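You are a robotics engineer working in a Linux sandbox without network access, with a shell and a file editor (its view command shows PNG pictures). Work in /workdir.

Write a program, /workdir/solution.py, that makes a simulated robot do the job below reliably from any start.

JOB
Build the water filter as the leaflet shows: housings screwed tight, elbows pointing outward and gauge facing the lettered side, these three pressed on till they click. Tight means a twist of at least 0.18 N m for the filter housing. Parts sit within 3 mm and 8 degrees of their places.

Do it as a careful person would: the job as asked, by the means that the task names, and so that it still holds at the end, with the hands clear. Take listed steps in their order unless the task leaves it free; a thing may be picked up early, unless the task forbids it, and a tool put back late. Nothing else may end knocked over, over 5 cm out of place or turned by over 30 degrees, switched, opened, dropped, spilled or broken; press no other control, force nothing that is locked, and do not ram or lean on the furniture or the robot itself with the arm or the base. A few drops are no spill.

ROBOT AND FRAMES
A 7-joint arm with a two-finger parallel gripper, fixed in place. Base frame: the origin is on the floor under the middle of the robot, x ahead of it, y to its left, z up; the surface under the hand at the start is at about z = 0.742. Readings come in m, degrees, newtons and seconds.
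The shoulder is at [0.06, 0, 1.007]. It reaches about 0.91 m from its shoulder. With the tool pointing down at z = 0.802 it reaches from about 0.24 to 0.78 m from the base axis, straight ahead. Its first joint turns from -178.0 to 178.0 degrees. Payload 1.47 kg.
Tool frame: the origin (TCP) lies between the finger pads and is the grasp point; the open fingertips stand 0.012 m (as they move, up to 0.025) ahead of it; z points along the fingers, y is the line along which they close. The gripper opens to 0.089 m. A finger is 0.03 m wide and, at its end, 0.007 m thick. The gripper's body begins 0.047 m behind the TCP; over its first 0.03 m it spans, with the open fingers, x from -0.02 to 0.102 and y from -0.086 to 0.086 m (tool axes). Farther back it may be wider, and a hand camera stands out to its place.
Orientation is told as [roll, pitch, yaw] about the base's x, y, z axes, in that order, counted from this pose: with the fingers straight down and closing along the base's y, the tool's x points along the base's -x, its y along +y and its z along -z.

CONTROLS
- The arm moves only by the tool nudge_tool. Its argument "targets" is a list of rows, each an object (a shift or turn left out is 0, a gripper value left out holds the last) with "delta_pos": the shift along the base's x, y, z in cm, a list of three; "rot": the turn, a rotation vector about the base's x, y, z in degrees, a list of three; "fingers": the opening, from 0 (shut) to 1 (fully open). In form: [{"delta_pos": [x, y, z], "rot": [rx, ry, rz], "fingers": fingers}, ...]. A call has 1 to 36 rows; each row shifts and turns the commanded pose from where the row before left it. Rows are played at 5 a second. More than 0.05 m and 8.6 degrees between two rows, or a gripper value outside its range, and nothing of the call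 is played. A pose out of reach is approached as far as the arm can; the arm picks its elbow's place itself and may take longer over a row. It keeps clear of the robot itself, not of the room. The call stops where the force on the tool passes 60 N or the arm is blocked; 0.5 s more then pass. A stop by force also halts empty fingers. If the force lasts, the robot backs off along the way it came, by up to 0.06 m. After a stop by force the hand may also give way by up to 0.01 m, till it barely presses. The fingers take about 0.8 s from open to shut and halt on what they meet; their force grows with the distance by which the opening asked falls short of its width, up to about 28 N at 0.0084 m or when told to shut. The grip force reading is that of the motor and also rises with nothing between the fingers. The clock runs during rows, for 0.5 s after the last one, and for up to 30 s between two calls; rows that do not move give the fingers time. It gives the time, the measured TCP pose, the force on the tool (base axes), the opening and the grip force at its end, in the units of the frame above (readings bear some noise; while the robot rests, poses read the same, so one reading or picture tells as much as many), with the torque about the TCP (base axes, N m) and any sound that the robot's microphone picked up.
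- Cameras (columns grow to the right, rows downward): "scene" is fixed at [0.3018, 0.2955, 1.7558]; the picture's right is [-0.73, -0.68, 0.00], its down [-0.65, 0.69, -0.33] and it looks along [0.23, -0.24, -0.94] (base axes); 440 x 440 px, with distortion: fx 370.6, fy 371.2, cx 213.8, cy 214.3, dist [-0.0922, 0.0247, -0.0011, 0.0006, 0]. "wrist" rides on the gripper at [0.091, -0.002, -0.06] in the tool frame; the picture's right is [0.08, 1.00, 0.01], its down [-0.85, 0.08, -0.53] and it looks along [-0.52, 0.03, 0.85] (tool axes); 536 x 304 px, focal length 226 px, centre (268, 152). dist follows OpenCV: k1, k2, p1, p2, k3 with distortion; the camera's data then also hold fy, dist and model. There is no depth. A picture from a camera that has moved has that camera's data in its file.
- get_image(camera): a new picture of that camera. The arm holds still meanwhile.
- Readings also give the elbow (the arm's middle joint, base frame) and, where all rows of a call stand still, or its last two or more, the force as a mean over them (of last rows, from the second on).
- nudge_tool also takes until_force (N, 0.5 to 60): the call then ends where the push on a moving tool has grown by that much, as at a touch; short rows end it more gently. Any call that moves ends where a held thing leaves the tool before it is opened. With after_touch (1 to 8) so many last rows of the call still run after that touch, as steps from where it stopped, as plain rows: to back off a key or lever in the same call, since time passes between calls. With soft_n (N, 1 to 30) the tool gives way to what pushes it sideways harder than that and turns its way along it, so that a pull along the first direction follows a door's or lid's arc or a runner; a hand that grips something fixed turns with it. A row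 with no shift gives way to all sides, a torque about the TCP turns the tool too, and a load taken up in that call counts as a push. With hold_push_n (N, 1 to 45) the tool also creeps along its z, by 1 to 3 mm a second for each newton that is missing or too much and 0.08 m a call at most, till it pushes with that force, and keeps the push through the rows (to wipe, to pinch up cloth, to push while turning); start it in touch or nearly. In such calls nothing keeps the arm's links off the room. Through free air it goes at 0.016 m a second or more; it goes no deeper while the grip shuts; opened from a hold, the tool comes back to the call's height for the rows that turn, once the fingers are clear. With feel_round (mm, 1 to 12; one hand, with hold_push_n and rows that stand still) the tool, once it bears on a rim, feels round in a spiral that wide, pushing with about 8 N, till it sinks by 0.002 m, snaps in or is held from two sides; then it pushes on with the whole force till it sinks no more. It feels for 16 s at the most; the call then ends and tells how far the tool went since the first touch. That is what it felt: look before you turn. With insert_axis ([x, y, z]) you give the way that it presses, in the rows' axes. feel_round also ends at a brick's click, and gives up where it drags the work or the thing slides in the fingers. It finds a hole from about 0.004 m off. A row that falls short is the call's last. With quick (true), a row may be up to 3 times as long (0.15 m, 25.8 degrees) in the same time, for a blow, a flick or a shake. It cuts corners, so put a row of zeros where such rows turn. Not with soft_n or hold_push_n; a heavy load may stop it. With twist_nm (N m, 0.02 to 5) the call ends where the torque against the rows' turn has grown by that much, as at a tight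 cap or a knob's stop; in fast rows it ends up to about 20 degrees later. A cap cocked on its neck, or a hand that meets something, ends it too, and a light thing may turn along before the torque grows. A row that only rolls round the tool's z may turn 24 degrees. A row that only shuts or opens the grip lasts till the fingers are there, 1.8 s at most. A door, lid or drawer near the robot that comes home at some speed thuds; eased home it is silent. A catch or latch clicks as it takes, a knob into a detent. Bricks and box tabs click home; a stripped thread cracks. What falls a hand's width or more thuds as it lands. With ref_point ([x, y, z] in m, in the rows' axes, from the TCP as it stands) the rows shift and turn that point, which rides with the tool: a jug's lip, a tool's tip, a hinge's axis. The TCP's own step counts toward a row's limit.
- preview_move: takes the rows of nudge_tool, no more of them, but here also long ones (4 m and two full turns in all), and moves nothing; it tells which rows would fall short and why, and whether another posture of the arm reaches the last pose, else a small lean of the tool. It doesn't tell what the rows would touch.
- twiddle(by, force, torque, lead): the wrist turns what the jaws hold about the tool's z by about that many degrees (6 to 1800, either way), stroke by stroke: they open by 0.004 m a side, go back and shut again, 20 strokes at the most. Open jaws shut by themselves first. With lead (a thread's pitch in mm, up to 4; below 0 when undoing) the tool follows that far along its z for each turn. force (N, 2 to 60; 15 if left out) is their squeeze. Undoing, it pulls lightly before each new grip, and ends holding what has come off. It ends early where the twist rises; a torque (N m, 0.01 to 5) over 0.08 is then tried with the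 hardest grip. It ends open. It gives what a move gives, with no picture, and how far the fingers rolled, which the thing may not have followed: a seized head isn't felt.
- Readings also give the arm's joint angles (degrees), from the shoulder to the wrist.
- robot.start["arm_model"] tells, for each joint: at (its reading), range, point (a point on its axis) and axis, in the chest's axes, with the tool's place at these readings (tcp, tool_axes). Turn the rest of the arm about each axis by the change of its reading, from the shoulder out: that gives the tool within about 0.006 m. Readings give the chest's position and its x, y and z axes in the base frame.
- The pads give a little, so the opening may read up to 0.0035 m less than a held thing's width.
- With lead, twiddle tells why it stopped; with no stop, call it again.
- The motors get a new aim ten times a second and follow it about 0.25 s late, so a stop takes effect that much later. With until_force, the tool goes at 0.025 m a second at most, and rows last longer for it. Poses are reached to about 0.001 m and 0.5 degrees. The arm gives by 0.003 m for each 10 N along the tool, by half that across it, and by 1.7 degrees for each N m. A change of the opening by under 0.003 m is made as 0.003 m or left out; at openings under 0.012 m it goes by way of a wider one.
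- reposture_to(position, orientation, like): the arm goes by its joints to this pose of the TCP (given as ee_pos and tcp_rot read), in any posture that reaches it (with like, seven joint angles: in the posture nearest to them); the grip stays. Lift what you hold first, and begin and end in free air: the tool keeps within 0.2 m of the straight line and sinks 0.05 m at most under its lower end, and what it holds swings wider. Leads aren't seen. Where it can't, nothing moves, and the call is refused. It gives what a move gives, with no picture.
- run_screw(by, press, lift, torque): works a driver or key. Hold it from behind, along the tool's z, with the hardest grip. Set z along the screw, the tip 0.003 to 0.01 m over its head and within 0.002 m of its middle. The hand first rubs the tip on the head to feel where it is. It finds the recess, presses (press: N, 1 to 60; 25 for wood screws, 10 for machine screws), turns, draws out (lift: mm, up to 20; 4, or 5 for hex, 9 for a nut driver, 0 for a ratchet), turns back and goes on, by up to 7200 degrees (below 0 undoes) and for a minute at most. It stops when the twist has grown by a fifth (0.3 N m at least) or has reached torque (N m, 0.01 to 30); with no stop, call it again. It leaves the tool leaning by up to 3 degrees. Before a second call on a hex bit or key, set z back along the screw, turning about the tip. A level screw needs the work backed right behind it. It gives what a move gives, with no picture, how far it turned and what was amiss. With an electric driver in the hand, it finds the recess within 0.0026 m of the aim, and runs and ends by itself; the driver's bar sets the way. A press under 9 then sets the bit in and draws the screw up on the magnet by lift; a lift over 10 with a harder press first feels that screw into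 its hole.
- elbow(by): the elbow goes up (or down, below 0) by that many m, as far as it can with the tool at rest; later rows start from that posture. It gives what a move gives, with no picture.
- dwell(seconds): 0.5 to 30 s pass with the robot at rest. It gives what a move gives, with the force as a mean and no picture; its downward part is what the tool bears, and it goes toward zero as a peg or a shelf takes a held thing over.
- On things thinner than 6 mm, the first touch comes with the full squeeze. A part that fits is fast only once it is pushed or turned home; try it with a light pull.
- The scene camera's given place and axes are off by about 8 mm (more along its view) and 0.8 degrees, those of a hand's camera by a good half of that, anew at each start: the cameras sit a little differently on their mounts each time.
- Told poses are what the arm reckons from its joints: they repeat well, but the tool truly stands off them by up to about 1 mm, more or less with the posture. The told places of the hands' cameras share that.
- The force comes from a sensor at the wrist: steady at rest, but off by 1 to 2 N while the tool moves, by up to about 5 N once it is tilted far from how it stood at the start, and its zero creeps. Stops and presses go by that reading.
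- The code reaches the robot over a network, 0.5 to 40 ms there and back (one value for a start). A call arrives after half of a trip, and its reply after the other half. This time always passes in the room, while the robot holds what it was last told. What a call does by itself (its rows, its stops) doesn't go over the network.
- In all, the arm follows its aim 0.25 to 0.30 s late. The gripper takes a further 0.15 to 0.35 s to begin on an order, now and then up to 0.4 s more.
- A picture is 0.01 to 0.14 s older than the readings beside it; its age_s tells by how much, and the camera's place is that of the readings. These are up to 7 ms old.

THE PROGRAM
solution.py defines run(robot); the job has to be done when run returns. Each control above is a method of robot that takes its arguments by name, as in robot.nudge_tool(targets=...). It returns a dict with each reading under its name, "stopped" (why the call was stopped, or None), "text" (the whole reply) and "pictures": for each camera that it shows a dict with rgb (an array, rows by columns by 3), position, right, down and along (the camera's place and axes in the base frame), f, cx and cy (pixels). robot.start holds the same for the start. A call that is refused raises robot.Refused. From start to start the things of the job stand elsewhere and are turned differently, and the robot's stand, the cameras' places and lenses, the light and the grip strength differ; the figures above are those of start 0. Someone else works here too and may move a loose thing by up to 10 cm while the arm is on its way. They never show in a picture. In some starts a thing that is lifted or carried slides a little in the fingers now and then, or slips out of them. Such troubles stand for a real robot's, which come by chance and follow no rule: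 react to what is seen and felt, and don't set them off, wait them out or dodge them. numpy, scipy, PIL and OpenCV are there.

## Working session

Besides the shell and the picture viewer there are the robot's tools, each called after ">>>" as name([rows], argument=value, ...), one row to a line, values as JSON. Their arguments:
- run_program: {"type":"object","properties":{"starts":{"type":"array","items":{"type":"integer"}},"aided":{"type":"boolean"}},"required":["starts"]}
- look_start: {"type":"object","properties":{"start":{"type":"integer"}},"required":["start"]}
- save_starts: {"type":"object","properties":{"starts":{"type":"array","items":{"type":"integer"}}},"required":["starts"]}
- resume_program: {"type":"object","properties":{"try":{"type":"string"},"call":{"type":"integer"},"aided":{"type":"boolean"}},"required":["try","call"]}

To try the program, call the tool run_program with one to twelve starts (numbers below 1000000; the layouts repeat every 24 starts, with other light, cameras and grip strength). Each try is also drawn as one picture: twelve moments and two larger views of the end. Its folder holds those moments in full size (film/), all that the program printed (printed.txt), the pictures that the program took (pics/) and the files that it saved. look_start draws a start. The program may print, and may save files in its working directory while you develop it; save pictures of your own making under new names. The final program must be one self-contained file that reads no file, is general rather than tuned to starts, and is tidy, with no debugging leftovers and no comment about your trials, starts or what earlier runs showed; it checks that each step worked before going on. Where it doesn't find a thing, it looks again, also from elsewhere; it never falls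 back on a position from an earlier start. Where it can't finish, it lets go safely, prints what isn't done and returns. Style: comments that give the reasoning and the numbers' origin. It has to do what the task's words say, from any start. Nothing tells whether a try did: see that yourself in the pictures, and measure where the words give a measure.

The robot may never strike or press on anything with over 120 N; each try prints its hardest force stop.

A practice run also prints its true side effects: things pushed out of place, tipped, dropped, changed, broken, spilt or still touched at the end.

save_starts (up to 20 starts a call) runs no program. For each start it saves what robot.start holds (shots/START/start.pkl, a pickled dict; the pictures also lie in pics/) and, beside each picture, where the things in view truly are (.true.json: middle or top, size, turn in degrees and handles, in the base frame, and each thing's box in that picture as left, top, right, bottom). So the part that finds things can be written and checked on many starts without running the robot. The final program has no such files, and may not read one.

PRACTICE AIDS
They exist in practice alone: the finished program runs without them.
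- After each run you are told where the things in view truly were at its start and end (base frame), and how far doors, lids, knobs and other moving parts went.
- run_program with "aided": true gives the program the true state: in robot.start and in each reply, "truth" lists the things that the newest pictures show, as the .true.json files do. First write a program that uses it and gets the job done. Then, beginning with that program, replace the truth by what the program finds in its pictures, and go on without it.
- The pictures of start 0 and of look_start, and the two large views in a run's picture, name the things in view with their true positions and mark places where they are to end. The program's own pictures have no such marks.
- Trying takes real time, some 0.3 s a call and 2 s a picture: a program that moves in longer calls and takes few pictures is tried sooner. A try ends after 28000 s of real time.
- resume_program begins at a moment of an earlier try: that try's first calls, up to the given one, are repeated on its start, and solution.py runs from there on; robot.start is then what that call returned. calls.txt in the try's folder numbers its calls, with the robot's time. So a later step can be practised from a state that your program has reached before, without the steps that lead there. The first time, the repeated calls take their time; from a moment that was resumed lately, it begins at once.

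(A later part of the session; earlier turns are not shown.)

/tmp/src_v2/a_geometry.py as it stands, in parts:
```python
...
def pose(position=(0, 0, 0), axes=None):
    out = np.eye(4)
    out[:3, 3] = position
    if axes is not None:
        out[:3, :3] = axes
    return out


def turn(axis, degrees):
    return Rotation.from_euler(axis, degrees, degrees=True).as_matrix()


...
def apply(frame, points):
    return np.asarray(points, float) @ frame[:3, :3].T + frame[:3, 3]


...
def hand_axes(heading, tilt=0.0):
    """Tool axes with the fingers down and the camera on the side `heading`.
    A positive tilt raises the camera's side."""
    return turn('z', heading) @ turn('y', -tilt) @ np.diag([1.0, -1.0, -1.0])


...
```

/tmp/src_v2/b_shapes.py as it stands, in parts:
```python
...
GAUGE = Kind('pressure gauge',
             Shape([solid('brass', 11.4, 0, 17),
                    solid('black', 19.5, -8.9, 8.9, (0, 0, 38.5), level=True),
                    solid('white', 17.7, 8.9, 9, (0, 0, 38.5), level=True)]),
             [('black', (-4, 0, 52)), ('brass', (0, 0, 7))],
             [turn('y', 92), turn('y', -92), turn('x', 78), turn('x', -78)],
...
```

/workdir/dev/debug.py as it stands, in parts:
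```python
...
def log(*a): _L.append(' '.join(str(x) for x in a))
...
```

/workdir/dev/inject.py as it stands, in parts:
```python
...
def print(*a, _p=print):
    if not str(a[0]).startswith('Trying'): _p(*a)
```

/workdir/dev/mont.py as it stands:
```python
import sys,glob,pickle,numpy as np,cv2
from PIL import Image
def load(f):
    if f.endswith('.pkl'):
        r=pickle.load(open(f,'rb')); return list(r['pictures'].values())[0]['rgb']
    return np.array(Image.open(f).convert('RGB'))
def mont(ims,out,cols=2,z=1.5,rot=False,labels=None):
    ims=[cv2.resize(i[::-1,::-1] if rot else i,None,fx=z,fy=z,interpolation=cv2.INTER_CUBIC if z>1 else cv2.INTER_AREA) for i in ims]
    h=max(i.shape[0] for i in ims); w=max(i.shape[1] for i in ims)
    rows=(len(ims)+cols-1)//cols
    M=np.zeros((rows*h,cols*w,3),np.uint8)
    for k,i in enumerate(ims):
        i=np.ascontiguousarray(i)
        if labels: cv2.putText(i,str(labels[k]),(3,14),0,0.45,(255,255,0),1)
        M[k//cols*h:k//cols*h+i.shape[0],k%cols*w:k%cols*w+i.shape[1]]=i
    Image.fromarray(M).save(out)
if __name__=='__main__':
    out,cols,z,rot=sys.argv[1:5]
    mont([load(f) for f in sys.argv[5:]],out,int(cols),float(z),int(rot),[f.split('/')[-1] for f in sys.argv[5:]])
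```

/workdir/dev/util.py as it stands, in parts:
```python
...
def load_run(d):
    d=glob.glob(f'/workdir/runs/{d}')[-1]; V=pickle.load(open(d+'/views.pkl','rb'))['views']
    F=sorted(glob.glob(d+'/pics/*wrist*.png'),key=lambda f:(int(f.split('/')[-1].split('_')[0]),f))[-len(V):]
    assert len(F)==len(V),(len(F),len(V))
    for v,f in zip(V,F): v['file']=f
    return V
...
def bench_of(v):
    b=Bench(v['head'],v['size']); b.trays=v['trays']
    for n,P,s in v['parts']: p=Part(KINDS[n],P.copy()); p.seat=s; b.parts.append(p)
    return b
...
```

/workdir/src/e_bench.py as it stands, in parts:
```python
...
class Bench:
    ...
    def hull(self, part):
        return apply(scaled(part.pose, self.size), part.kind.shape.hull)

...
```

>>> run_program(starts=[24,25,26,27,28,29,30,31,32,33,34,35], aided=true)

```text
start 24: the program ran to its end; ended at 1203 s after 645 calls; force stops 0; side effects: none; picture: runs/022_start24/film.png
truly, at the start (base frame, m): filter head middle [0.55, 0.042, 0.769], turned -108.0 degrees; seat washer middle [0.449, 0.433, 0.75], turned -41.0 degrees; end cap middle [0.549, 0.438, 0.752], turned 29.0 degrees; sediment cartridge middle [0.598, 0.399, 0.79], turned -73.0 degrees; seat washer middle [0.435, 0.383, 0.75], turned 31.0 degrees; end cap middle [0.513, 0.329, 0.752], turned 12.0 degrees; carbon cartridge middle [0.584, 0.261, 0.79], turned -106.0 degrees; seat washer middle [0.416, 0.289, 0.75], turned -171.0 degrees; end cap middle [0.485, 0.269, 0.752], turned 19.0 degrees; softener cartridge middle [0.603, 0.318, 0.79], turned 103.0 degrees; outlet elbow middle [0.382, -0.31, 0.762], turned -136.0 degrees; filter housing middle [0.553, -0.195, 0.809], turned 63.0 degrees; filter housing middle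 [0.57, -0.268, 0.809], turned 112.0 degrees; filter housing middle [0.538, -0.35, 0.809], turned 125.0 degrees; parts tray middle [0.546, 0.347, 0.749], turned -106.0 degrees
truly, at the end (base frame, m): filter head middle [0.55, 0.042, 0.769], turned -108.0 degrees; sediment cartridge middle [0.592, 0.113, 0.824], turned -130.0 degrees; carbon cartridge middle [0.567, 0.036, 0.824], turned -153.0 degrees; softener cartridge middle [0.542, -0.04, 0.824], turned 37.0 degrees; inlet elbow middle [0.552, 0.169, 0.787], turned -108.0 degrees; outlet elbow middle [0.477, -0.062, 0.787], turned -109.0 degrees; filter housing middle [0.591, 0.113, 0.835], turned 18.0 degrees; pressure gauge middle [0.5, 0.016, 0.799], turned -108.0 degrees; filter housing middle [0.566, 0.036, 0.835], turned 78.0 degrees; filter housing middle [0.541, -0.04, 0.835], turned -50.0 degrees; parts tray middle [0.506, -0.259, 0.749], turned -97.0 degrees
Trying again: the pressure gauge has slid in the fingers.
The filter is built.

start 25: the program ran to its end; ended at 1267 s after 668 calls; force stops 0; side effects: none; picture: runs/022_start25/film.png
truly, at the start (base frame, m): filter head middle [0.613, 0.118, 0.761], turned -96.0 degrees; seat washer middle [0.463, 0.497, 0.741], turned -139.0 degrees; end cap middle [0.508, 0.504, 0.744], turned -35.0 degrees; sediment cartridge middle [0.627, 0.489, 0.782], turned -127.0 degrees; seat washer middle [0.418, 0.401, 0.741], turned -52.0 degrees; end cap middle [0.52, 0.392, 0.744], turned -118.0 degrees; carbon cartridge middle [0.62, 0.392, 0.782], turned -19.0 degrees; seat washer middle [0.434, 0.346, 0.741], turned -143.0 degrees; end cap middle [0.49, 0.34, 0.744], turned -33.0 degrees; softener cartridge middle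 [0.61, 0.34, 0.782], turned -170.0 degrees; inlet elbow middle [0.487, -0.133, 0.753], turned -179.0 degrees; outlet elbow middle [0.497, -0.297, 0.753], turned -103.0 degrees; filter housing middle [0.664, -0.086, 0.802], turned 157.0 degrees; pressure gauge middle [0.566, -0.19, 0.765], turned -129.0 degrees; filter housing middle [0.677, -0.17, 0.802], turned -58.0 degrees; filter housing middle [0.658, -0.261, 0.802], turned 103.0 degrees
truly, at the end (base frame, m): filter head middle [0.613, 0.118, 0.761], turned -96.0 degrees; sediment cartridge middle [0.639, 0.198, 0.817], turned -173.0 degrees; carbon cartridge middle [0.63, 0.116, 0.817], turned -66.0 degrees; softener cartridge middle [0.621, 0.034, 0.817], turned 116.0 degrees; inlet elbow middle [0.588, 0.246, 0.78], turned -96.0 degrees; outlet elbow middle [0.561, -0.001, 0.78], turned -95.0 degrees; filter housing middle [0.639, 0.198, 0.828], turned 98.0 degrees; pressure gauge middle [0.568, 0.082, 0.792], turned -96.0 degrees; filter housing middle [0.63, 0.116, 0.828], turned -167.0 degrees; filter housing middle [0.621, 0.034, 0.828], turned -8.0 degrees; parts tray middle [0.602, -0.196, 0.74], turned -79.0 degrees
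Trying again: the end cap has slid in the fingers.
The filter is built.

start 26: the program ran to its end; ended at 1100 s after 574 calls; force stops 0; side effects: none; picture: runs/022_start26/film.png
truly, at the start (base frame, m): filter head middle [0.545, 0.051, 0.776], turned -82.0 degrees; seat washer middle [0.441, 0.41, 0.754], turned -102.0 degrees; end cap middle [0.484, 0.447, 0.756], turned -12.0 degrees; sediment cartridge middle [0.584, 0.374, 0.799], turned -153.0 degrees; seat washer middle [0.406, 0.355, 0.754], turned 130.0 degrees; end cap middle [0.505, 0.375, 0.756], turned 98.0 degrees; carbon cartridge middle [0.577, 0.451, 0.799], turned -154.0 degrees; seat washer middle [0.415, 0.29, 0.754], turned 31.0 degrees; end cap middle [0.486, 0.276, 0.756], turned 36.0 degrees; softener cartridge middle [0.574, 0.275, 0.799], turned 173.0 degrees; inlet elbow middle [0.445, -0.339, 0.767], turned 25.0 degrees; outlet elbow middle [0.427, -0.227, 0.767], turned 156.0 degrees; filter housing middle [0.607, -0.193, 0.82], turned 168.0 degrees; pressure gauge middle [0.523, -0.257, 0.78], turned 50.0 degrees; filter housing middle [0.599, -0.276, 0.82], turned 35.0 degrees; filter housing middle [0.632, -0.343, 0.82], turned -112.0 degrees
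truly, at the end (base frame, m): filter head middle [0.546, 0.051, 0.776], turned -82.0 degrees; end cap middle [0.553, 0.143, 0.886], turned -95.0 degrees; sediment cartridge middle [0.553, 0.143, 0.838], turned 176.0 degrees; end cap middle [0.566, 0.054, 0.886], turned 16.0 degrees; carbon cartridge middle [0.565, 0.054, 0.838], turned 123.0 degrees; end cap middle [0.577, -0.036, 0.886], turned -36.0 degrees; softener cartridge middle [0.577, -0.036, 0.838], turned 142.0 degrees; inlet elbow middle [0.485, 0.18, 0.797], turned -80.0 degrees; outlet elbow middle [0.522, -0.09, 0.797], turned -81.0 degrees; filter housing middle [0.552, 0.143, 0.85], turned -90.0 degrees; pressure gauge middle [0.508, 0.0, 0.81], turned -83.0 degrees; filter housing middle [0.564, 0.053, 0.85], turned 123.0 degrees; filter housing middle [0.577, -0.036, 0.85], turned -84.0 degrees; parts tray middle [0.555, -0.272, 0.752], turned -84.0 degrees
The filter is built.

start 27: the program ran to its end; ended at 1351 s after 729 calls; force stops 0; side effects: none; picture: runs/022_start27/film.png
truly, at the start (base frame, m): filter head middle [0.55, 0.051, 0.776], turned -90.0 degrees; seat washer middle [0.46, 0.449, 0.756], turned -173.0 degrees; end cap middle [0.519, 0.477, 0.758], turned -37.0 degrees; sediment cartridge middle [0.602, 0.442, 0.797], turned 145.0 degrees; seat washer middle [0.428, 0.37, 0.756], turned -93.0 degrees; end cap middle [0.523, 0.392, 0.758], turned 5.0 degrees; carbon cartridge middle [0.62, 0.377, 0.797], turned -177.0 degrees; seat washer middle [0.42, 0.293, 0.756], turned 100.0 degrees; end cap middle [0.502, 0.283, 0.758], turned -171.0 degrees; softener cartridge middle [0.609, 0.275, 0.797], turned 44.0 degrees; inlet elbow middle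 [0.389, -0.198, 0.768], turned 45.0 degrees; outlet elbow middle [0.404, -0.322, 0.768], turned -32.0 degrees; filter housing middle [0.545, -0.156, 0.817], turned -147.0 degrees; pressure gauge middle [0.446, -0.234, 0.78], turned 12.0 degrees; filter housing middle [0.536, -0.262, 0.817], turned -79.0 degrees; filter housing middle [0.537, -0.37, 0.817], turned -63.0 degrees
truly, at the end (base frame, m): filter head middle [0.55, 0.051, 0.776], turned -90.0 degrees; sediment cartridge middle [0.568, 0.134, 0.832], turned 107.0 degrees; carbon cartridge middle [0.568, 0.051, 0.832], turned 113.0 degrees; softener cartridge middle [0.568, -0.032, 0.832], turned 16.0 degrees; inlet elbow middle [0.512, 0.177, 0.795], turned -90.0 degrees; outlet elbow middle [0.511, -0.074, 0.795], turned -92.0 degrees; filter housing middle [0.568, 0.134, 0.844], turned 143.0 degrees; pressure gauge middle [0.51, 0.01, 0.807], turned -90.0 degrees; filter housing middle [0.568, 0.051, 0.844], turned -138.0 degrees; filter housing middle [0.567, -0.032, 0.844], turned 138.0 degrees; parts tray middle [0.498, -0.256, 0.754], turned -94.0 degrees
Trying again: the end cap is no longer where it was.
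Trying again: a pose is out of reach.
The filter is built.

start 28: the program ran to its end; ended at 1291 s after 677 calls; force stops 0; side effects: none; picture: runs/022_start28/film.png
truly, at the start (base frame, m): filter head middle [0.52, -0.095, 0.773], turned -90.0 degrees; seat washer middle [0.393, 0.251, 0.753], turned -158.0 degrees; end cap middle [0.457, 0.281, 0.755], turned -107.0 degrees; sediment cartridge middle [0.549, 0.115, 0.795], turned -56.0 degrees; seat washer middle [0.406, 0.185, 0.753], turned 14.0 degrees; end cap middle [0.479, 0.186, 0.755], turned 29.0 degrees; carbon cartridge middle [0.579, 0.195, 0.795], turned -54.0 degrees; seat washer middle [0.383, 0.13, 0.753], turned 1.0 degrees; end cap middle [0.48, 0.126, 0.755], turned -95.0 degrees; softener cartridge middle [0.574, 0.279, 0.795], turned -6.0 degrees; inlet elbow middle [0.354, -0.306, 0.765], turned 11.0 degrees; outlet elbow middle [0.329, -0.47, 0.765], turned 0.0 degrees; filter housing middle [0.539, -0.344, 0.815], turned -86.0 degrees; pressure gauge middle [0.418, -0.419, 0.778], turned -141.0 degrees; filter housing middle [0.493, -0.421, 0.815], turned 69.0 degrees; filter housing middle [0.521, -0.501, 0.815], turned 130.0 degrees
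truly, at the end (base frame, m): filter head middle [0.52, -0.095, 0.773], turned -90.0 degrees; sediment cartridge middle [0.538, -0.01, 0.831], turned -65.0 degrees; carbon cartridge middle [0.539, -0.095, 0.831], turned -99.0 degrees; softener cartridge middle [0.539, -0.18, 0.831], turned -75.0 degrees; inlet elbow middle [0.48, 0.033, 0.793], turned -89.0 degrees; outlet elbow middle [0.482, -0.223, 0.793], turned -90.0 degrees; filter housing middle [0.537, -0.01, 0.843], turned -46.0 degrees; pressure gauge middle [0.479, -0.138, 0.805], turned -89.0 degrees; filter housing middle [0.538, -0.095, 0.843], turned 63.0 degrees; filter housing middle [0.539, -0.18, 0.843], turned -27.0 degrees; parts tray middle [0.501, 0.199, 0.752], turned -88.0 degrees
Trying again: the seat washer has slid in the fingers.
Trying again: a part slipped out of the fingers.
The filter is built.

start 29: the program ran to its end; ended at 1255 s after 684 calls; force stops 0; side effects: none; picture: runs/022_start29/film.png
truly, at the start (base frame, m): filter head middle [0.441, 0.009, 0.767], turned -83.0 degrees; seat washer middle [0.381, 0.439, 0.747], turned 52.0 degrees; end cap middle [0.477, 0.394, 0.749], turned -121.0 degrees; sediment cartridge middle [0.536, 0.335, 0.788], turned 160.0 degrees; seat washer middle [0.41, 0.341, 0.747], turned -92.0 degrees; end cap middle [0.47, 0.342, 0.749], turned 131.0 degrees; carbon cartridge middle [0.576, 0.234, 0.788], turned 119.0 degrees; seat washer middle [0.407, 0.258, 0.747], turned 73.0 degrees; end cap middle [0.455, 0.26, 0.749], turned -126.0 degrees; softener cartridge middle [0.566, 0.4, 0.788], turned -4.0 degrees; inlet elbow middle [0.339, -0.38, 0.759], turned 144.0 degrees; outlet elbow middle [0.358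, -0.229, 0.759], turned -154.0 degrees; filter housing middle [0.498, -0.234, 0.808], turned 172.0 degrees; pressure gauge middle [0.367, -0.317, 0.771], turned -56.0 degrees; filter housing middle [0.486, -0.342, 0.808], turned 121.0 degrees; filter housing middle [0.458, -0.418, 0.808], turned -34.0 degrees
truly, at the end (base frame, m): filter head middle [0.442, 0.009, 0.767], turned -83.0 degrees; sediment cartridge middle [0.45, 0.094, 0.824], turned 139.0 degrees; carbon cartridge middle [0.46, 0.011, 0.824], turned 47.0 degrees; softener cartridge middle [0.47, -0.072, 0.824], turned -55.0 degrees; inlet elbow middle [0.388, 0.129, 0.786], turned -81.0 degrees; outlet elbow middle [0.419, -0.121, 0.786], turned -84.0 degrees; filter housing middle [0.449, 0.094, 0.835], turned -25.0 degrees; pressure gauge middle [0.407, -0.037, 0.798], turned -83.0 degrees; filter housing middle [0.459, 0.011, 0.835], turned -14.0 degrees; filter housing middle [0.469, -0.072, 0.835], turned 38.0 degrees; water filter leaflet middle [0.733, -0.24, 0.871], turned -99.0 degrees; parts tray middle [0.431, -0.31, 0.745], turned -96.0 degrees
Trying again: a part slipped out of the fingers.
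Trying again: the inlet elbow has slid in the fingers.
The filter is built.

start 30: the program ran to its end; ended at 1232 s after 644 calls; force stops 0; side effects: none; picture: runs/022_start30/film.png
truly, at the start (base frame, m): filter head middle [0.499, 0.045, 0.766], turned -93.0 degrees; seat washer middle [0.401, 0.436, 0.746], turned 158.0 degrees; end cap middle [0.472, 0.461, 0.748], turned 173.0 degrees; sediment cartridge middle [0.586, 0.44, 0.788], turned -35.0 degrees; seat washer middle [0.407, 0.383, 0.746], turned -113.0 degrees; end cap middle [0.47, 0.356, 0.748], turned -143.0 degrees; carbon cartridge middle [0.572, 0.354, 0.788], turned -21.0 degrees; seat washer middle [0.402, 0.311, 0.746], turned -115.0 degrees; end cap middle [0.491, 0.282, 0.748], turned -78.0 degrees; softener cartridge middle [0.558, 0.296, 0.788], turned -151.0 degrees; inlet elbow middle [0.341, -0.324, 0.758], turned -37.0 degrees; outlet elbow middle [0.352, -0.207, 0.758], turned -55.0 degrees; filter housing middle [0.52, -0.182, 0.809], turned 174.0 degrees; pressure gauge middle [0.408, -0.28, 0.771], turned -125.0 degrees; filter housing middle [0.505, -0.252, 0.809], turned -161.0 degrees; filter housing middle [0.519, -0.343, 0.809], turned -25.0 degrees
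truly, at the end (base frame, m): filter head middle [0.499, 0.044, 0.766], turned -93.0 degrees; sediment cartridge middle [0.522, 0.129, 0.825], turned -77.0 degrees; carbon cartridge middle [0.518, 0.043, 0.826], turned -81.0 degrees; softener cartridge middle [0.513, -0.043, 0.826], turned 148.0 degrees; inlet elbow middle [0.466, 0.176, 0.786], turned -93.0 degrees; outlet elbow middle [0.452, -0.084, 0.786], turned -95.0 degrees; filter housing middle [0.522, 0.13, 0.837], turned -75.0 degrees; pressure gauge middle [0.455, 0.003, 0.799], turned -92.0 degrees; filter housing middle [0.517, 0.043, 0.837], turned -70.0 degrees; filter housing middle [0.513, -0.043, 0.837], turned -23.0 degrees; parts tray middle [0.461, -0.26, 0.744], turned -93.0 degrees; water filter leaflet middle [0.77, -0.184, 0.87], turned -97.0 degrees
Trying again: the inlet elbow is no longer where it was.
The filter is built.

start 31: the program ran to its end; ended at 1130 s after 614 calls; force stops 0; side effects: none; picture: runs/022_start31/film.png
truly, at the start (base frame, m): filter head middle [0.547, 0.041, 0.777], turned -105.0 degrees; seat washer middle [0.425, 0.456, 0.755], turned 95.0 degrees; end cap middle [0.499, 0.457, 0.757], turned 106.0 degrees; sediment cartridge middle [0.608, 0.443, 0.8], turned -176.0 degrees; seat washer middle [0.439, 0.367, 0.755], turned 134.0 degrees; end cap middle [0.502, 0.386, 0.757], turned -26.0 degrees; carbon cartridge middle [0.579, 0.384, 0.8], turned -113.0 degrees; seat washer middle [0.437, 0.284, 0.755], turned 86.0 degrees; end cap middle [0.511, 0.282, 0.757], turned -17.0 degrees; softener cartridge middle [0.598, 0.281, 0.8], turned 62.0 degrees; inlet elbow middle [0.382, -0.161, 0.768], turned -37.0 degrees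; filter housing middle [0.508, -0.183, 0.822], turned 69.0 degrees; filter housing middle [0.519, -0.258, 0.822], turned 25.0 degrees; filter housing middle [0.497, -0.354, 0.822], turned 2.0 degrees; parts tray middle [0.532, 0.363, 0.753], turned -91.0 degrees
truly, at the end (base frame, m): filter head middle [0.547, 0.041, 0.777], turned -105.0 degrees; sediment cartridge middle [0.588, 0.124, 0.839], turned 132.0 degrees; carbon cartridge middle [0.566, 0.036, 0.839], turned -166.0 degrees; softener cartridge middle [0.542, -0.052, 0.839], turned 40.0 degrees; inlet elbow middle [0.541, 0.185, 0.798], turned -104.0 degrees; outlet elbow middle [0.47, -0.082, 0.798], turned -105.0 degrees; filter housing middle [0.589, 0.124, 0.852], turned -139.0 degrees; pressure gauge middle [0.492, 0.008, 0.811], turned -105.0 degrees; filter housing middle [0.565, 0.036, 0.852], turned 108.0 degrees; filter housing middle [0.542, -0.053, 0.852], turned 44.0 degrees; parts tray middle [0.46, -0.261, 0.753], turned -102.0 degrees
Trying again: the seat washer is no longer where it was.
The filter is built.

start 32: the program ran to its end; ended at 1142 s after 620 calls; force stops 0; side effects: none; picture: runs/022_start32/film.png
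truly, at the start (base frame, m): filter head middle [0.59, 0.019, 0.762], turned -107.0 degrees; seat washer middle [0.442, 0.411, 0.743], turned -110.0 degrees; end cap middle [0.514, 0.45, 0.746], turned -131.0 degrees; sediment cartridge middle [0.591, 0.437, 0.783], turned -90.0 degrees; seat washer middle [0.442, 0.323, 0.743], turned -116.0 degrees; end cap middle [0.495, 0.342, 0.746], turned -135.0 degrees; carbon cartridge middle [0.629, 0.334, 0.783], turned -41.0 degrees; seat washer middle [0.442, 0.241, 0.743], turned -166.0 degrees; end cap middle [0.522, 0.261, 0.746], turned 53.0 degrees; softener cartridge middle [0.608, 0.276, 0.783], turned -146.0 degrees; inlet elbow middle [0.421, -0.208, 0.755], turned -14.0 degrees; outlet elbow middle [0.427, -0.355, 0.755], turned 136.0 degrees; filter housing middle [0.584, -0.202, 0.803], turned 87.0 degrees; pressure gauge middle [0.482, -0.289, 0.767], turned -39.0 degrees; filter housing middle [0.614, -0.273, 0.803], turned -177.0 degrees; filter housing middle [0.589, -0.367, 0.803], turned -76.0 degrees
truly, at the end (base frame, m): filter head middle [0.59, 0.019, 0.762], turned -107.0 degrees; sediment cartridge middle [0.629, 0.092, 0.818], turned -145.0 degrees; carbon cartridge middle [0.606, 0.014, 0.818], turned -77.0 degrees; softener cartridge middle [0.583, -0.063, 0.818], turned 149.0 degrees; inlet elbow middle [0.589, 0.147, 0.781], turned -106.0 degrees; outlet elbow middle [0.518, -0.087, 0.781], turned -109.0 degrees; filter housing middle [0.629, 0.092, 0.829], turned -111.0 degrees; pressure gauge middle [0.54, -0.008, 0.793], turned -107.0 degrees; filter housing middle [0.606, 0.015, 0.829], turned -46.0 degrees; filter housing middle [0.582, -0.063, 0.829], turned 26.0 degrees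; parts tray middle [0.541, -0.291, 0.742], turned -94.0 degrees
Trying again: the end cap is no longer where it was.
The filter is built.

start 33: the program ran to its end; ended at 1089 s after 577 calls; force stops 0; side effects: none; picture: runs/022_start33/film.png
truly, at the start (base frame, m): filter head middle [0.585, 0.039, 0.768], turned -88.0 degrees; seat washer middle [0.436, 0.414, 0.746], turned 43.0 degrees; end cap middle [0.507, 0.394, 0.749], turned -33.0 degrees; sediment cartridge middle [0.58, 0.423, 0.79], turned 67.0 degrees; seat washer middle [0.402, 0.362, 0.746], turned 66.0 degrees; end cap middle [0.491, 0.314, 0.749], turned -108.0 degrees; carbon cartridge middle [0.588, 0.264, 0.79], turned -41.0 degrees; seat washer middle [0.435, 0.271, 0.746], turned -109.0 degrees; end cap middle [0.487, 0.272, 0.749], turned -35.0 degrees; softener cartridge middle [0.59, 0.322, 0.79], turned 169.0 degrees; filter housing middle [0.652, -0.214, 0.812], turned 169.0 degrees; pressure gauge middle [0.559, -0.278, 0.772], turned 96.0 degrees; filter housing middle [0.644, -0.306, 0.812], turned -156.0 degrees; filter housing middle [0.632, -0.382, 0.812], turned -19.0 degrees; parts tray middle [0.536, 0.34, 0.745], turned -91.0 degrees
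truly, at the end (base frame, m): filter head middle [0.585, 0.039, 0.768], turned -88.0 degrees; sediment cartridge middle [0.601, 0.129, 0.829], turned 30.0 degrees; carbon cartridge middle [0.605, 0.039, 0.829], turned -67.0 degrees; softener cartridge middle [0.608, -0.05, 0.829], turned 93.0 degrees; inlet elbow middle [0.539, 0.172, 0.788], turned -87.0 degrees; outlet elbow middle [0.549, -0.098, 0.788], turned -88.0 degrees; filter housing middle [0.601, 0.129, 0.841], turned 151.0 degrees; pressure gauge middle [0.543, -0.008, 0.801], turned -88.0 degrees; filter housing middle [0.604, 0.039, 0.841], turned -143.0 degrees; filter housing middle [0.608, -0.05, 0.841], turned 137.0 degrees
The filter is built.

start 34: the program ran to its end; ended at 1062 s after 571 calls; force stops 0; side effects: none; picture: runs/022_start34/film.png
truly, at the start (base frame, m): filter head middle [0.578, -0.021, 0.775], turned -97.0 degrees; seat washer middle [0.562, 0.419, 0.756], turned 156.0 degrees; end cap middle [0.629, 0.38, 0.758], turned 69.0 degrees; sediment cartridge middle [0.642, 0.198, 0.796], turned -165.0 degrees; seat washer middle [0.548, 0.327, 0.756], turned -129.0 degrees; end cap middle [0.583, 0.302, 0.758], turned -135.0 degrees; carbon cartridge middle [0.666, 0.263, 0.796], turned 47.0 degrees; seat washer middle [0.496, 0.22, 0.756], turned -64.0 degrees; end cap middle [0.586, 0.244, 0.758], turned 143.0 degrees; softener cartridge middle [0.72, 0.333, 0.796], turned 21.0 degrees; inlet elbow middle [0.41, -0.271, 0.767], turned 92.0 degrees; outlet elbow middle [0.411, -0.401, 0.767], turned 10.0 degrees; filter housing middle [0.59, -0.257, 0.815], turned 162.0 degrees; pressure gauge middle [0.501, -0.322, 0.779], turned 19.0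 degrees; filter housing middle [0.598, -0.353, 0.815], turned -6.0 degrees; filter housing middle [0.579, -0.432, 0.815], turned 178.0 degrees
truly, at the end (base frame, m): filter head middle [0.579, -0.022, 0.775], turned -97.0 degrees; sediment cartridge middle [0.606, 0.056, 0.83], turned 169.0 degrees; carbon cartridge middle [0.596, -0.024, 0.83], turned -31.0 degrees; softener cartridge middle [0.586, -0.103, 0.83], turned -16.0 degrees; inlet elbow middle [0.556, 0.104, 0.793], turned -95.0 degrees; outlet elbow middle [0.527, -0.138, 0.793], turned -97.0 degrees; filter housing middle [0.605, 0.056, 0.841], turned -98.0 degrees; pressure gauge middle [0.535, -0.057, 0.805], turned -96.0 degrees; filter housing middle [0.595, -0.024, 0.841], turned 144.0 degrees; filter housing middle [0.585, -0.104, 0.841], turned 144.0 degrees
The filter is built.

start 35: the program ran to its end; ended at 1110 s after 591 calls; force stops 0; side effects: none; picture: runs/022_start35/film.png
truly, at the start (base frame, m): filter head middle [0.611, 0.007, 0.769], turned -100.0 degrees; seat washer middle [0.471, 0.37, 0.749], turned 1.0 degrees; end cap middle [0.518, 0.418, 0.751], turned -35.0 degrees; sediment cartridge middle [0.6, 0.384, 0.791], turned 171.0 degrees; seat washer middle [0.43, 0.295, 0.749], turned -170.0 degrees; end cap middle [0.508, 0.307, 0.751], turned -131.0 degrees; carbon cartridge middle [0.6, 0.303, 0.791], turned 93.0 degrees; seat washer middle [0.435, 0.23, 0.749], turned 73.0 degrees; end cap middle [0.518, 0.258, 0.751], turned 40.0 degrees; softener cartridge middle [0.592, 0.227, 0.791], turned 159.0 degrees; inlet elbow middle [0.426, -0.292, 0.761], turned 113.0 degrees; outlet elbow middle [0.49, -0.389, 0.761], turned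 -72.0 degrees; filter housing middle [0.614, -0.23, 0.811], turned -22.0 degrees; pressure gauge middle [0.527, -0.312, 0.773], turned 8.0 degrees; filter housing middle [0.614, -0.309, 0.811], turned 154.0 degrees; filter housing middle [0.598, -0.39, 0.811], turned -42.0 degrees
truly, at the end (base frame, m): filter head middle [0.612, 0.006, 0.769], turned -100.0 degrees; sediment cartridge middle [0.645, 0.086, 0.827], turned 121.0 degrees; carbon cartridge middle [0.63, 0.002, 0.827], turned 13.0 degrees; softener cartridge middle [0.615, -0.081, 0.827], turned 70.0 degrees; inlet elbow middle [0.596, 0.138, 0.789], turned -99.0 degrees; outlet elbow middle [0.551, -0.112, 0.789], turned -101.0 degrees; filter housing middle [0.644, 0.086, 0.838], turned 5.0 degrees; pressure gauge middle [0.564, -0.028, 0.801], turned -100.0 degrees; filter housing middle [0.629, 0.003, 0.838], turned -179.0 degrees; filter housing middle [0.614, -0.08, 0.838], turned -96.0 degrees
The filter is built.
```

```bash
cd /workdir && mkdir -p keep && cp -r src keep/src_022 && dev/sm 022 | cut -c1-250
```

```text
022_start24 head 0.83 v75 loose 0.81 v95 load 0.70 v93 seat 0.63 v94 | tries 1111111111111111 | parks 1 press 3 | tight 0.48 0.42 0.42 | heard snsnsn | calls 645 p 110 cpu 95 el (1.1511, 209) q3 147.2
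      !! check_load v97 call 581 score 0.73 the pressure gauge has slid in the fingers
022_start25 head 0.80 v88 loose 0.59 v100 load 0.67 v102 seat 0.66 v103 | tries 1111111111111111 | parks 2 press 3 | tight 0.35 0.31 0.34 | heard snsnsn | calls 668 p 108 cpu 87 el (1.1249, 236) q3 58.6
      TRUE SLIDE call 183 nudge_tool [-0.8 0.9 -2.8] tilt 1 yaw -167.0
      !! check_load v50 call 185 score 0.97 the end cap has slid in the fingers
      TRUE SLIDE call 355 nudge_tool [ 1.1 -0.2 3.8] tilt 1 yaw -52.0
022_start26 head 0.83 v74 loose 0.83 v22 load 0.72 v88 seat 0.67 v89 | tries 111111111111111 | parks 1 press 3 | tight 0.45 0.30 0.32 | heard snsnsn | calls 574 p 94 cpu 71 el (1.1629, 126) q3 104.2
022_start27 head 0.86 v80 loose 0.80 v40 load 0.71 v114 seat 0.63 v115 | tries 1111111111101211 | parks 2 press 3 | tight 0.36 0.48 0.39 | heard snsnsn | calls 729 p 120 cpu 100 el (1.12, 468) q3 171.1
      !! track_loose v48 call 179 score 0.00 the end cap is no longer where it was
      !! line_up v87 call 466 score 0.93 a pose is out of reach
022_start28 head 0.85 v101 loose 0.83 v117 load 0.54 v43 seat 0.63 v116 | tries 11111111111111211 | parks 2 press 2 | tight 0.44 0.41 0.33 | heard snsnsn | calls 677 p 121 cpu 154 el (1.1779, 92) q3 97.9
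      !! check_load v25 call 77 score 0.71 the seat washer has slid in the fingers
      TRUE SLIDE call 173 nudge_tool [ 4.9 -4.5 118.1] tilt 0 yaw -53.0
      !! line_up v50 call 173 score 0.97 a part slipped out of the fingers
022_start29 head 0.82 v100 loose 0.83 v48 load 0.70 v123 seat 0.69 v124 | tries 11111111110111111 | parks 1 press 3 | tight 0.43 0.53 0.52 | heard snsnsn | calls 684 p 129 cpu 101 el (1.16, 32) q3 56.6
      TRUE SLIDE call 352 nudge_tool [ -2.8 -6. 144.6] tilt 2 yaw 122.0
      !! line_up v77 call 352 score 0.90 a part slipped out of the fingers
      TRUE SLIDE call 353 nudge_tool [1.1 2.2 0.9] tilt 0 yaw 122.0
      TRUE SLIDE call 563 nudge_tool [ 3.6 -0.4 -0.9] tilt 1 yaw -83.0
      !! check_load v108 call 564 score 0.96 the inlet elbow has slid in the fingers
022_start30 head 0.86 v39 loose 0.88 v103 load 0.71 v104 seat 0.64 v106 | tries 111111111111111 | parks 2 press 3 | tight 0.34 0.52 0.48 | heard snsnsn | calls 644 p 111 cpu 185 el (1.178, 144) q3 77.6
      TRUE SLIDE call 129 nudge_tool [1. 1.2 4.5] tilt 1 yaw -81.0
      !! track_loose v82 call 494 score 0.54 the inlet elbow is no longer where it was
022_start31 head 0.90 v79 loose 0.80 v52 load 0.65 v97 seat 0.65 v99 | tries 111111111111111 | parks 0 press 3 | tight 0.46 0.34 0.30 | heard snsnsn | calls 614 p 104 cpu 97 el (1.162, 183) q3 99.8
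      !! track_loose v27 call 88 score 0.01 the seat washer is no longer where it was
022_start32 head 0.84 v88 loose 0.79 v42 load 0.68 v100 seat 0.67 v101 | tries 311111111111111 | parks 0 press 3 | tight 0.44 0.51 0.53 | heard snsnsn | calls 620 p 106 cpu 88 el (1.169, 136) q3 107.5
      !! track_loose v50 call 188 score 0.00 the end cap is no longer where it was
022_start33 head 0.77 v75 loose 0.89 v32 load 0.77 v86 seat 0.69 v87 | tries 111111111111111 | parks 0 press 3 | tight 0.49 0.52 0.41 | heard snsnsn | calls 577 p 92 cpu 72 el (1.159, 145) q3 140.9
022_start34 head 0.87 v75 loose 0.75 v32 load 0.67 v87 seat 0.62 v89 | tries 111111111111111 | parks 1 press 3 | tight 0.47 0.36 0.52 | heard snsnsn | calls 571 p 94 cpu 104 el (1.1531, 198) q3 142.0
      TRUE SLIDE call 302 nudge_tool [-0.4 -0.6 2.5] tilt 0 yaw 68.0
      TRUE SLIDE call 388 nudge_tool [0.3 0.8 3.2] tilt 0 yaw 68.0
022_start35 head 0.82 v74 loose 0.78 v85 load 0.72 v86 seat 0.65 v90 | tries 111111111111211 | parks 1 press 3 | tight 0.40 0.38 0.39 | heard snsnsn | calls 591 p 95 cpu 78 el (1.164, 572) q3 141.4
```

```bash
cd /workdir && cat > dev/tw <<'E'
#!/usr/bin/env python
# twist traces of tightening: tw RUNPREFIX
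import sys,glob,re
for d in sorted(glob.glob(f'/workdir/runs/{sys.argv[1]}*')):
    for t in open(d+'/log.txt').read().split('\n  tighten')[1:]:
        t=t[:t.index('\n   tight')]; T=[round(100*eval(m)[2]) for m in re.findall(r' T (\[.*?\])',t)]
        print(d[-7:],len(T),*T[:6],'..',*T[-12:])
E
chmod +x dev/tw; dev/tw 022 | awk 'NR%2==1'; dev/calls 022_start27 452 470 230
```

```text
start24 32 -11 -12 -7 -7 -9 -7 .. 17 18 18 18 18 18 18 17 17 18 48 46
start24 36 -8 -7 -7 -8 -7 -7 .. 21 21 21 21 21 21 22 21 21 21 40 42
start25 45 -10 -10 -7 -9 -11 -8 .. 23 25 12 24 13 16 10 16 19 29 31 11
start26 40 -13 -12 -13 -12 -9 -9 .. 26 25 26 26 27 26 27 25 26 27 41 45
start26 33 -13 -11 -11 -10 -9 -8 .. 23 24 25 26 27 27 29 29 30 30 32 31
start27 39 -10 -11 -10 -7 -5 -2 .. 22 24 23 24 23 24 24 23 23 24 48 37
start28 45 -11 -10 -8 -9 -10 -12 .. 27 26 26 26 26 26 26 26 26 26 44 34
start28 37 -12 -10 -10 -8 -6 -1 .. 25 24 25 25 25 25 25 25 25 25 33 30
start29 32 -10 -10 -10 -11 -9 -7 .. 18 19 20 18 19 19 19 18 19 21 51 53
start30 48 -12 -12 -10 -10 -8 -9 .. 19 19 19 18 18 17 17 17 18 25 34 22
start30 33 -5 -3 -1 0 5 7 .. 18 18 19 18 17 18 18 19 18 18 41 48
start31 37 -7 -8 -8 -6 -5 -5 .. 18 18 19 18 20 20 19 19 19 19 34 27
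start32 33 -13 -12 -9 -10 -8 -8 .. 16 15 18 16 16 16 17 16 16 17 44 39
start32 36 -10 -9 -9 -9 -8 -8 .. 18 18 17 19 18 18 17 17 18 18 45 53
start33 38 -10 -11 -6 -6 -7 -4 .. 22 22 23 23 22 22 22 22 22 30 52 49
start34 33 -10 -11 -9 -7 -6 -6 .. 13 11 13 12 14 13 14 12 14 13 37 47
start34 36 -9 -9 -5 -5 -2 -3 .. 16 17 16 16 17 16 16 16 15 15 34 52
start35 37 -9 -9 -7 -7 -8 -8 .. 22 23 23 22 23 23 23 23 22 22 38 32
452 3  [.5667 .0519 .9218] [.5 -.1 -65.9] F [.05 .32 -1.19] T [-.02 -.06 .0] w .0456 .1 -115.1
453 4  [.5669 .0516 .9448] [.5 -.1 -65.9] F [-.63 .41 -.28] T [-.03 -.08 -.01] w .0456 .1 -114.3
454 19  [.5666 .0521 .9565] [.1 .1 -179.9] F [-.64 .12 -.08] T [.0 -.12 -.01] w .0456 .0 -2.3
455 3  [.5666 .0521 .9444] [.1 .1 -179.9] F [-.35 .35 -.12] T [-.02 -.07 -.01] w .0456 .0 -3.1
457 3  [.5666 .0521 .9445] [.1 .1 -179.8] F [-.42 .31 .0] T [-.03 -.06 .0] w .0496 .0 -3.1
458 21  [.5361 -.3703 .9289] [.0 .1 -99.9] F [-.52 .21 -.2] T [-.07 -.12 -.01] w .0496 .1 -14.0
459 t856.7 elb 0 by: .3 [.5361 -.37 .9289] [.0 .1 -10.0] F [-.6 .7 -.4] T [-.07 -.1 -.01] w .0496 .0 -139.9 [out of reach approached as far as the arm can: row 1]
460 3  [.5367 -.3691 .9179] [-.1 .1 -99.9] F [-.56 .27 -.28] T [-.01 -.11 .0] w .0496 .0 -14.2
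462 3  [.5376 -.3685 .918] [-.1 .1 -99.9] F [-.5 .34 -.09] T [-.02 -.08 .0] w .0496 .1 -14.2
463 9 until_force: 3.5 [.5382 -.3685 .8923] [-.1 .1 -99.9] F [-.3 .3 -.1] T [-.03 -.05 .0] w .0496 .0 -141.1
464 3  [.538 -.3686 .8925] [.0 .1 -99.9] F [-.36 .37 .03] T [-.05 -.05 .0] w .0364 27.9 -141.1
466 22  [.5386 -.3672 1.0395] [.1 -.2 -99.9] F [-.5 .0 -1.3] T [.02 -.09 .0] w .0364 27.4 -143.7 [out of reach approached as far as the arm can: row 5 (row 5: joint 1 at its end (1 is at the shoulder); short by .009 m and .0 degre
467 4  [.5384 -.3674 1.0394] [.1 -.3 -99.9] F [-.45 .35 -.88] T [-.01 -.06 -.01] w .0364 28.1 -143.7
468 16  [.5502 -.3005 .9276] [.2 -.2 17.2] F [-.38 .2 -.96] T [.01 -.08 -.01] w .0364 27.3 -58.2
469 t874.2 elb 0 by: .3 [.5507 -.3002 .9279] [.1 -.2 17.1] F [-.5 .1 -.4] T [.01 -.07 -.01] w .0364 28.1 -35.3 [out of reach approached as far as the arm can: row 1]
470 3  [.5501 -.3005 .9171] [-.2 .3 17.0] F [-.24 .39 -.86] T [-.04 -.03 .0] w .0364 27.8 -36.1
```

```bash
cd /workdir && grep -h "v9[567] " runs/022_start24/log.txt | cut -c1-150; grep -h "v100 \|v9[89] " runs/022_start25/log.txt| cut -c1-150; grep -h "v2[345] \|v43 " runs/022_start28/log.txt| cut -c1-150; dev/rec 022_start30 | cut -c1-400; dev/rec 022_start28 cartr | cut -c1-400;  dev/cr 022_start24:96,97 022_start25:100 022_start28:24,25,43 022_start30:82
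```

```text
   loose v95 pressure gauge 0.81 moved [ 0.2 -0.2  0.1]  ERR [ 0.2 -0.7 -1.1 -0.1] tilt 0/0.0
   load v96 pressure gauge 0.79 slid [ 0.  -0.2  0. ]  ERR [ 0.5 -0.9 -1.1 -0.1] tilt 0/0.2
   load v97 pressure gauge 0.73 slid [-2.6  0.7 -0.5]  ERR [ 1.9  0.3  2.7 -0.1] tilt 5/0.0
  !! check_load v97 call 581 score 0.73 the pressure gauge has slid in the fingers
   loose v98 outlet elbow 0.92 moved [-0.1  0.4  0.2]  ERR [-0.2  0.8  0.6  0.7] tilt 0/0.0
   load v99 outlet elbow 0.75 slid [-0.2 -0.6  0. ]  ERR [ 0.6  1.   0.6 -0.4] tilt 0/0.1
   loose v100 outlet elbow 0.59 moved [-0.8  0.4  0. ]  ERR [-0.8  0.6 -0.1 -1.5] tilt 0/0.0
   load v23 seat washer 0.99 slid [ 0.1 -0.1  0. ]  ERR [-0.5 -1.1 -1.1  0. ] tilt 0/0.1
   load v24 seat washer 0.88 slid [ 1.1 -0.1  0. ]  ERR [-1.1 -0.3 -1.1  0. ] tilt 0/0.0
   head v24 0.97 moved [0.  0.1 0. ]  ERR [-0.3 -0.4  0.7  0.4] tilt 0/0.0
   load v25 seat washer 0.71 slid [-4.2 -0.1 -0. ]  ERR [-0.5  0.   6.6  0. ] tilt 22/0.1
  !! check_load v25 call 77 score 0.71 the seat washer has slid in the fingers
   load v43 seat washer 0.54 slid [ 0.   0.1 -0. ]  ERR [-0.2  0.2  6.6  0. ] tilt 28/0.1
inlet elbow (call 476) 
   loose v80 0.99 0/0.0; grip 54,0; park@484; !!track_loose v82@494 0.54 no longer where it was
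  ; found inl 0.61/0.9/0.47/0.92 [376,-300,742,0]; loose v93 1.00 0/0.0; found pre 0.59/0.72/0.81 [408,-286,741,0]; loose v96 1.00 0/0.0; loose v97 0.99 0/0.0; grip 14,8; park@543; loose v99 0.99 0/0.0; grip -15,-8; put_on@556; seat v102 0.94 height 1.7 0/0.0; press_on@566
carbon cartridge (call 164) 
   loose v49 0.89 0/0.0; grip 50,0; put_on@172; !!line_up v50@173 0.97 ped out of the fingers
  ; found car 0.54/0.93/0.33/0.95 [579,196,750,0]; loose v61 1.00 0/0.0; loose v62 0.88 0/0.0; grip 46,0; put_on@213; seat v65 0.96 height -0.5 0/0.0
022_start24 96 [[23, 24, 26], [26, 26, 25], [53, 54, 53], [27, 25, 23]] [228.  61. 148.  36.]
022_start24 97 [[17, 16, 17], [71, 74, 75], [182, 179, 178], [148, 147, 145]] [314. 192.  22.  45.]
022_start25 100 [[87, 87, 81], [117, 117, 113], [95, 94, 90], [95, 93, 86]] [52. 57. 43. 48.]
022_start28 24 [[52, 25, 19], [49, 21, 15], [41, 19, 12], [86, 38, 26]] [11. 12. 14. 12.]
022_start28 25 [[41, 18, 12], [41, 15, 8], [30, 8, 3], [63, 28, 21]] [13. 12. 12. 10.]
022_start28 43 [[35, 11, 5], [27, 9, 5], [29, 10, 6], [61, 27, 20]] [12. 11. 12. 10.]
022_start30 82 [[32, 39, 69], [30, 30, 31], [31, 33, 33], [100, 102, 110]] [228. 210. 182. 228.]
```

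View /workdir/tmp/m.png

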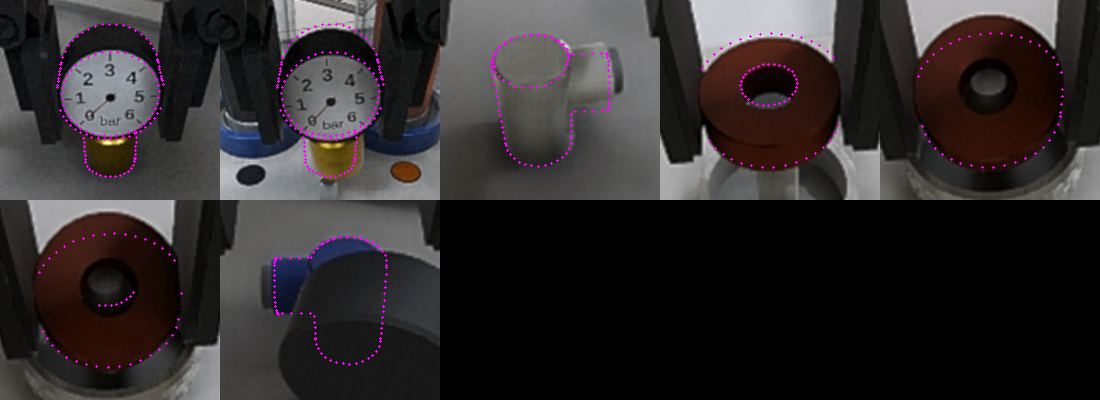

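```bash
cd /workdir && python - <<'E'
import re,glob
for d in sorted(glob.glob('runs/022*')):
    o=[]
    for t in open(d+'/log.txt').read().split('\n> ')[1:]:
        q=[float(x) for x in re.findall(r'q3,7 (\S+)',t)]; o.append('%.0f/%.0f'%(max(q,key=abs),q[-1]))
    print(d[-2:],*o[5:])
t=open('runs/022_start25/log.txt').read().split('\n  tighten')
for k in (1,2,3):
    u=t[k][:t[k].index('\n   tight')]; print(*[round(100*eval(m)[2]) for m in re.findall(r' T (\[.*?\])',u)]); print(re.findall(r'   head v.*',t[k-1])[-1][:90]); print(re.findall(r'   head v.*',t[k])[0][:90]);print(re.findall(r'   seat v.*',t[k])[0][:90])
E
dev/hist 022_start30 gauge | cut -c1-200 | head; dev/calls 022_start30 484 494 130
```

```text
24 16/2 17/-1 17/2 21/3 21/-4 -23/-11 -19/-10 -23/2 133/132 147/0
25 20/10 27/-4 59/9 25/10 34/1 -24/-8 -33/-15 -16/9 -40/33 51/0
26 16/8 19/1 22/5 23/-4 -24/-8 -29/-19 -41/-29 -37/1 -18/-6 10/-10
27 15/4 16/-1 171/141 155/142 149/143 161/127 137/5 -10/8 -40/-1 106/27
28 -10/-4 -13/-12 -12/-8 16/-1 -21/-8 -26/-20 -58/-38 98/92 92/30 30/-24
29 -10/-6 -11/-11 13/-4 15/-1 -21/-0 57/-2 -25/-11 54/0 26/25 40/14
30 14/2 15/-3 17/2 22/6 -13/1 -21/-5 -19/-10 61/3 22/22 61/18
31 12/-1 14/-4 20/0 21/3 20/-4 -21/-10 -23/-10 -19/-0 94/88 88/0
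32 15/0 20/-0 108/-22 -22/-18 -37/-23 -31/-16 -37/-24 -37/-9 -37/-9 -37/21
33 11/1 15/-3 15/1 19/4 21/-3 -30/-13 -47/-24 -27/1 -33/-8 141/0
34 6/-2 14/-5 11/-2 18/1 18/-3 -25/-15 -34/-20 -28/-6 -37/-22 -142/-0
35 14/1 21/-0 16/1 35/4 26/-3 -25/-11 -32/-17 -24/4 80/61 -141/-0
-9 -9 -5 -7 -5 -2 -2 0 0 11 11 12 13 14 14 14 16 15 17 17 18 17 17 19 19 18 21 21 22 21 21 21 22 22 23 21 35 26
   head v74 0.90 moved [-0.1  0.   0. ]  ERR [-0.7  0.7 -0.1 -0.1] tilt 0/0.0
   head v75 0.89 moved [-0. -0. -0.]  ERR [-0.7  0.6 -0.1 -0.2] tilt 0/0.0
   seat v75 filter housing 0.82 height -0.3  ERR [-0.5  0.6 -0.9  0. ] tilt 0/0.0
-10 -10 -7 -9 -11 -8 -9 -9 -9 9 11 11 12 11 12 14 14 14 15 16 15 16 17 17 17 17 17 16 16 17 17 15 18 23 25 12 24 13 16 10 16 19 29 31 11
   head v83 0.90 moved [ 0.1  0.  -0.1]  ERR [-0.8  0.7 -0.1 -0. ] tilt 0/0.0
   head v84 0.85 moved [-0.2  0.   0.1]  ERR [-1.1  0.7 -0.1  0. ] tilt 0/0.0
   seat v84 filter housing 0.81 height -0.4  ERR [-0.4  0.8 -1.   0. ] tilt 0/0.0
-11 -11 -8 -8 -3 -1 2 4 3 12 13 13 15 13 14 15 15 16 18 18 18 19 19 19 21 21 21 20 21 21 22 20 21 22 34 31
   head v92 0.85 moved [-0.   0.1 -0. ]  ERR [-0.4  0.2 -0.1 -0.3] tilt 0/0.0
   head v93 0.87 moved [ 0. -0. -0.]  ERR [-0.4  0.2 -0.1 -0.4] tilt 0/0.0
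   seat v93 filter housing 0.87 height 0.1  ERR [-0.2  0.9 -0.5  0. ] tilt 0/0.0
485 32  [.3745 -.3047 .8031] [.0 -.1 15.2] F [-.14 -.7 .45] T [.07 -.02 -.01] w .0305 28.0 99.5
486 t891.2 elb 0 by: .3 [.3743 -.3045 .8029] [.1 .0 15.2] F [-.2 -.8 .5] T [.1 -.04 -.01] w .0305 27.7 102.5 [out of reach approac
487 3  [.376 -.3044 .8029] [.1 -.1 14.7] F [-.18 -.59 .68] T [.07 -.04 .0] w .0305 27.9 103.0
488 27 until_force: 3.5 [.3763 -.3049 .7781] [.0 -.1 14.8] F [-.1 -.6 1.0] T [.06 -.05 -.01] w .0305 27.7 99.0 ["stopped in row 20
489 3  [.3762 -.3048 .778] [.1 -.1 14.7] F [-.16 -.64 .92] T [.09 -.04 -.01] w .04 .1 99.0
490 5  [.3762 -.3043 .8121] [.0 -.1 14.7] F [-.19 -.82 .75] T [.08 -.03 -.02] w .04 .0 104.6
491 3  [.3763 -.3042 .8121] [-.2 .4 14.7] F [-.18 -.76 .49] T [.1 -.04 -.02] w .044 .1 105.2
492 28  [.3785 -.3038 .8247] [-.1 -7.5 -165.1] F [-.52 -1.04 .48] T [.14 -.09 -.03] w .044 .0 -57.0
493 3  [.3787 -.3039 .8134] [-.3 -8.2 -165.1] F [-.45 -1.14 .27] T [.16 -.08 -.03] w .044 .1 -57.4
```

```bash
cd /workdir && python - <<'E'
import sys; sys.path.insert(0,'dev')
from util import *
V=load_run('022_start30'); last=None
for i,v in enumerate(V):
    for t in v['truth']:
        if 'gauge' in t['name'] and (t['centre'],t['yaw'])!=last and i<103: last=(t['centre'],t['yaw']); print(i,v['n'],last,t['tilt'],t['foot_top_z'])
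for i in (80,81,82):
    v=V[i]; b=bench_of(v); g=next(p for p in b.parts if p.kind is GAUGE)
    H=apply(np.linalg.inv(v['tool']),b.hull(g))*1e3; k=H[:,2].argmin(); print(i,v['w'],'gauge in tool: top',H[k],'x',H[:,0].min(),H[:,0].max(),'y',H[:,1].min(),H[:,1].max())
T=pose([.3762,-.3048,.778],turn('z',14.7)@hand_axes(180)); H=apply(np.linalg.inv(T),b.hull(g))*1e3; print(H.min(0),H.max(0))
E
dev/calls 022_start30 477 485 130
```

```text
0 6 ([0.408, -0.28, 0.771], -125.0) 0 [0.741, 0.8]
65 316 ([0.409, -0.28, 0.771], -125.0) 0 [0.741, 0.8]
73 401 ([0.408, -0.28, 0.771], -125.0) 0 [0.741, 0.8]
82 494 ([0.408, -0.286, 0.771], -88.0) 0 [0.741, 0.8]
80 0.044 gauge in tool: top [ 106.71 -270.99   14.66] x 82.44113593593033 125.6365337942395 y -277.1074786361566 -247.7661258713768
81 0.0305 gauge in tool: top [ 109.34 -250.88  -16.64] x 90.69403806242788 134.0327674998779 y -274.49649837602453 -244.10733371640106
82 0.044 gauge in tool: top [-107.67 -254.88   35.51] x -134.25728633408477 -91.1706236319202 y -276.7136855723907 -246.4093551752681
[ 95.89 246.47 -17.61] [139.23 276.86  41.23]
477 3  [.5136 -.0434 .9422] [.1 .0 177.0] F [-.14 -1.01 .64] T [.14 -.02 -.01] w .044 .1 -2.3
478 19  [.341 -.3244 .8228] [.2 -.3 -127.6] F [-.12 -1.14 .54] T [.13 -.04 -.02] w .044 .1 -105.6
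479 3  [.3406 -.3239 .8113] [.1 -.3 -127.6] F [.1 -.78 .63] T [.11 -.01 -.01] w .044 .0 -106.9
481 3  [.3414 -.324 .8113] [-.1 .1 -126.1] F [-.2 -.84 .5] T [.1 -.07 -.02] w .044 .2 -108.9
482 12 until_force: 3.5 [.3409 -.3239 .7776] [-.2 .1 -125.7] F [.0 -1.0 .5] T [.13 -.01 -.01] w .044 .1 -113.5
483 3  [.3411 -.3241 .7779] [-.2 .1 -125.7] F [.06 -1.04 .75] T [.13 -.02 -.01] w .0305 28.3 -113.5
485 32  [.3745 -.3047 .8031] [.0 -.1 15.2] F [-.14 -.7 .45] T [.07 -.02 -.01] w .0305 28.0 99.5
```

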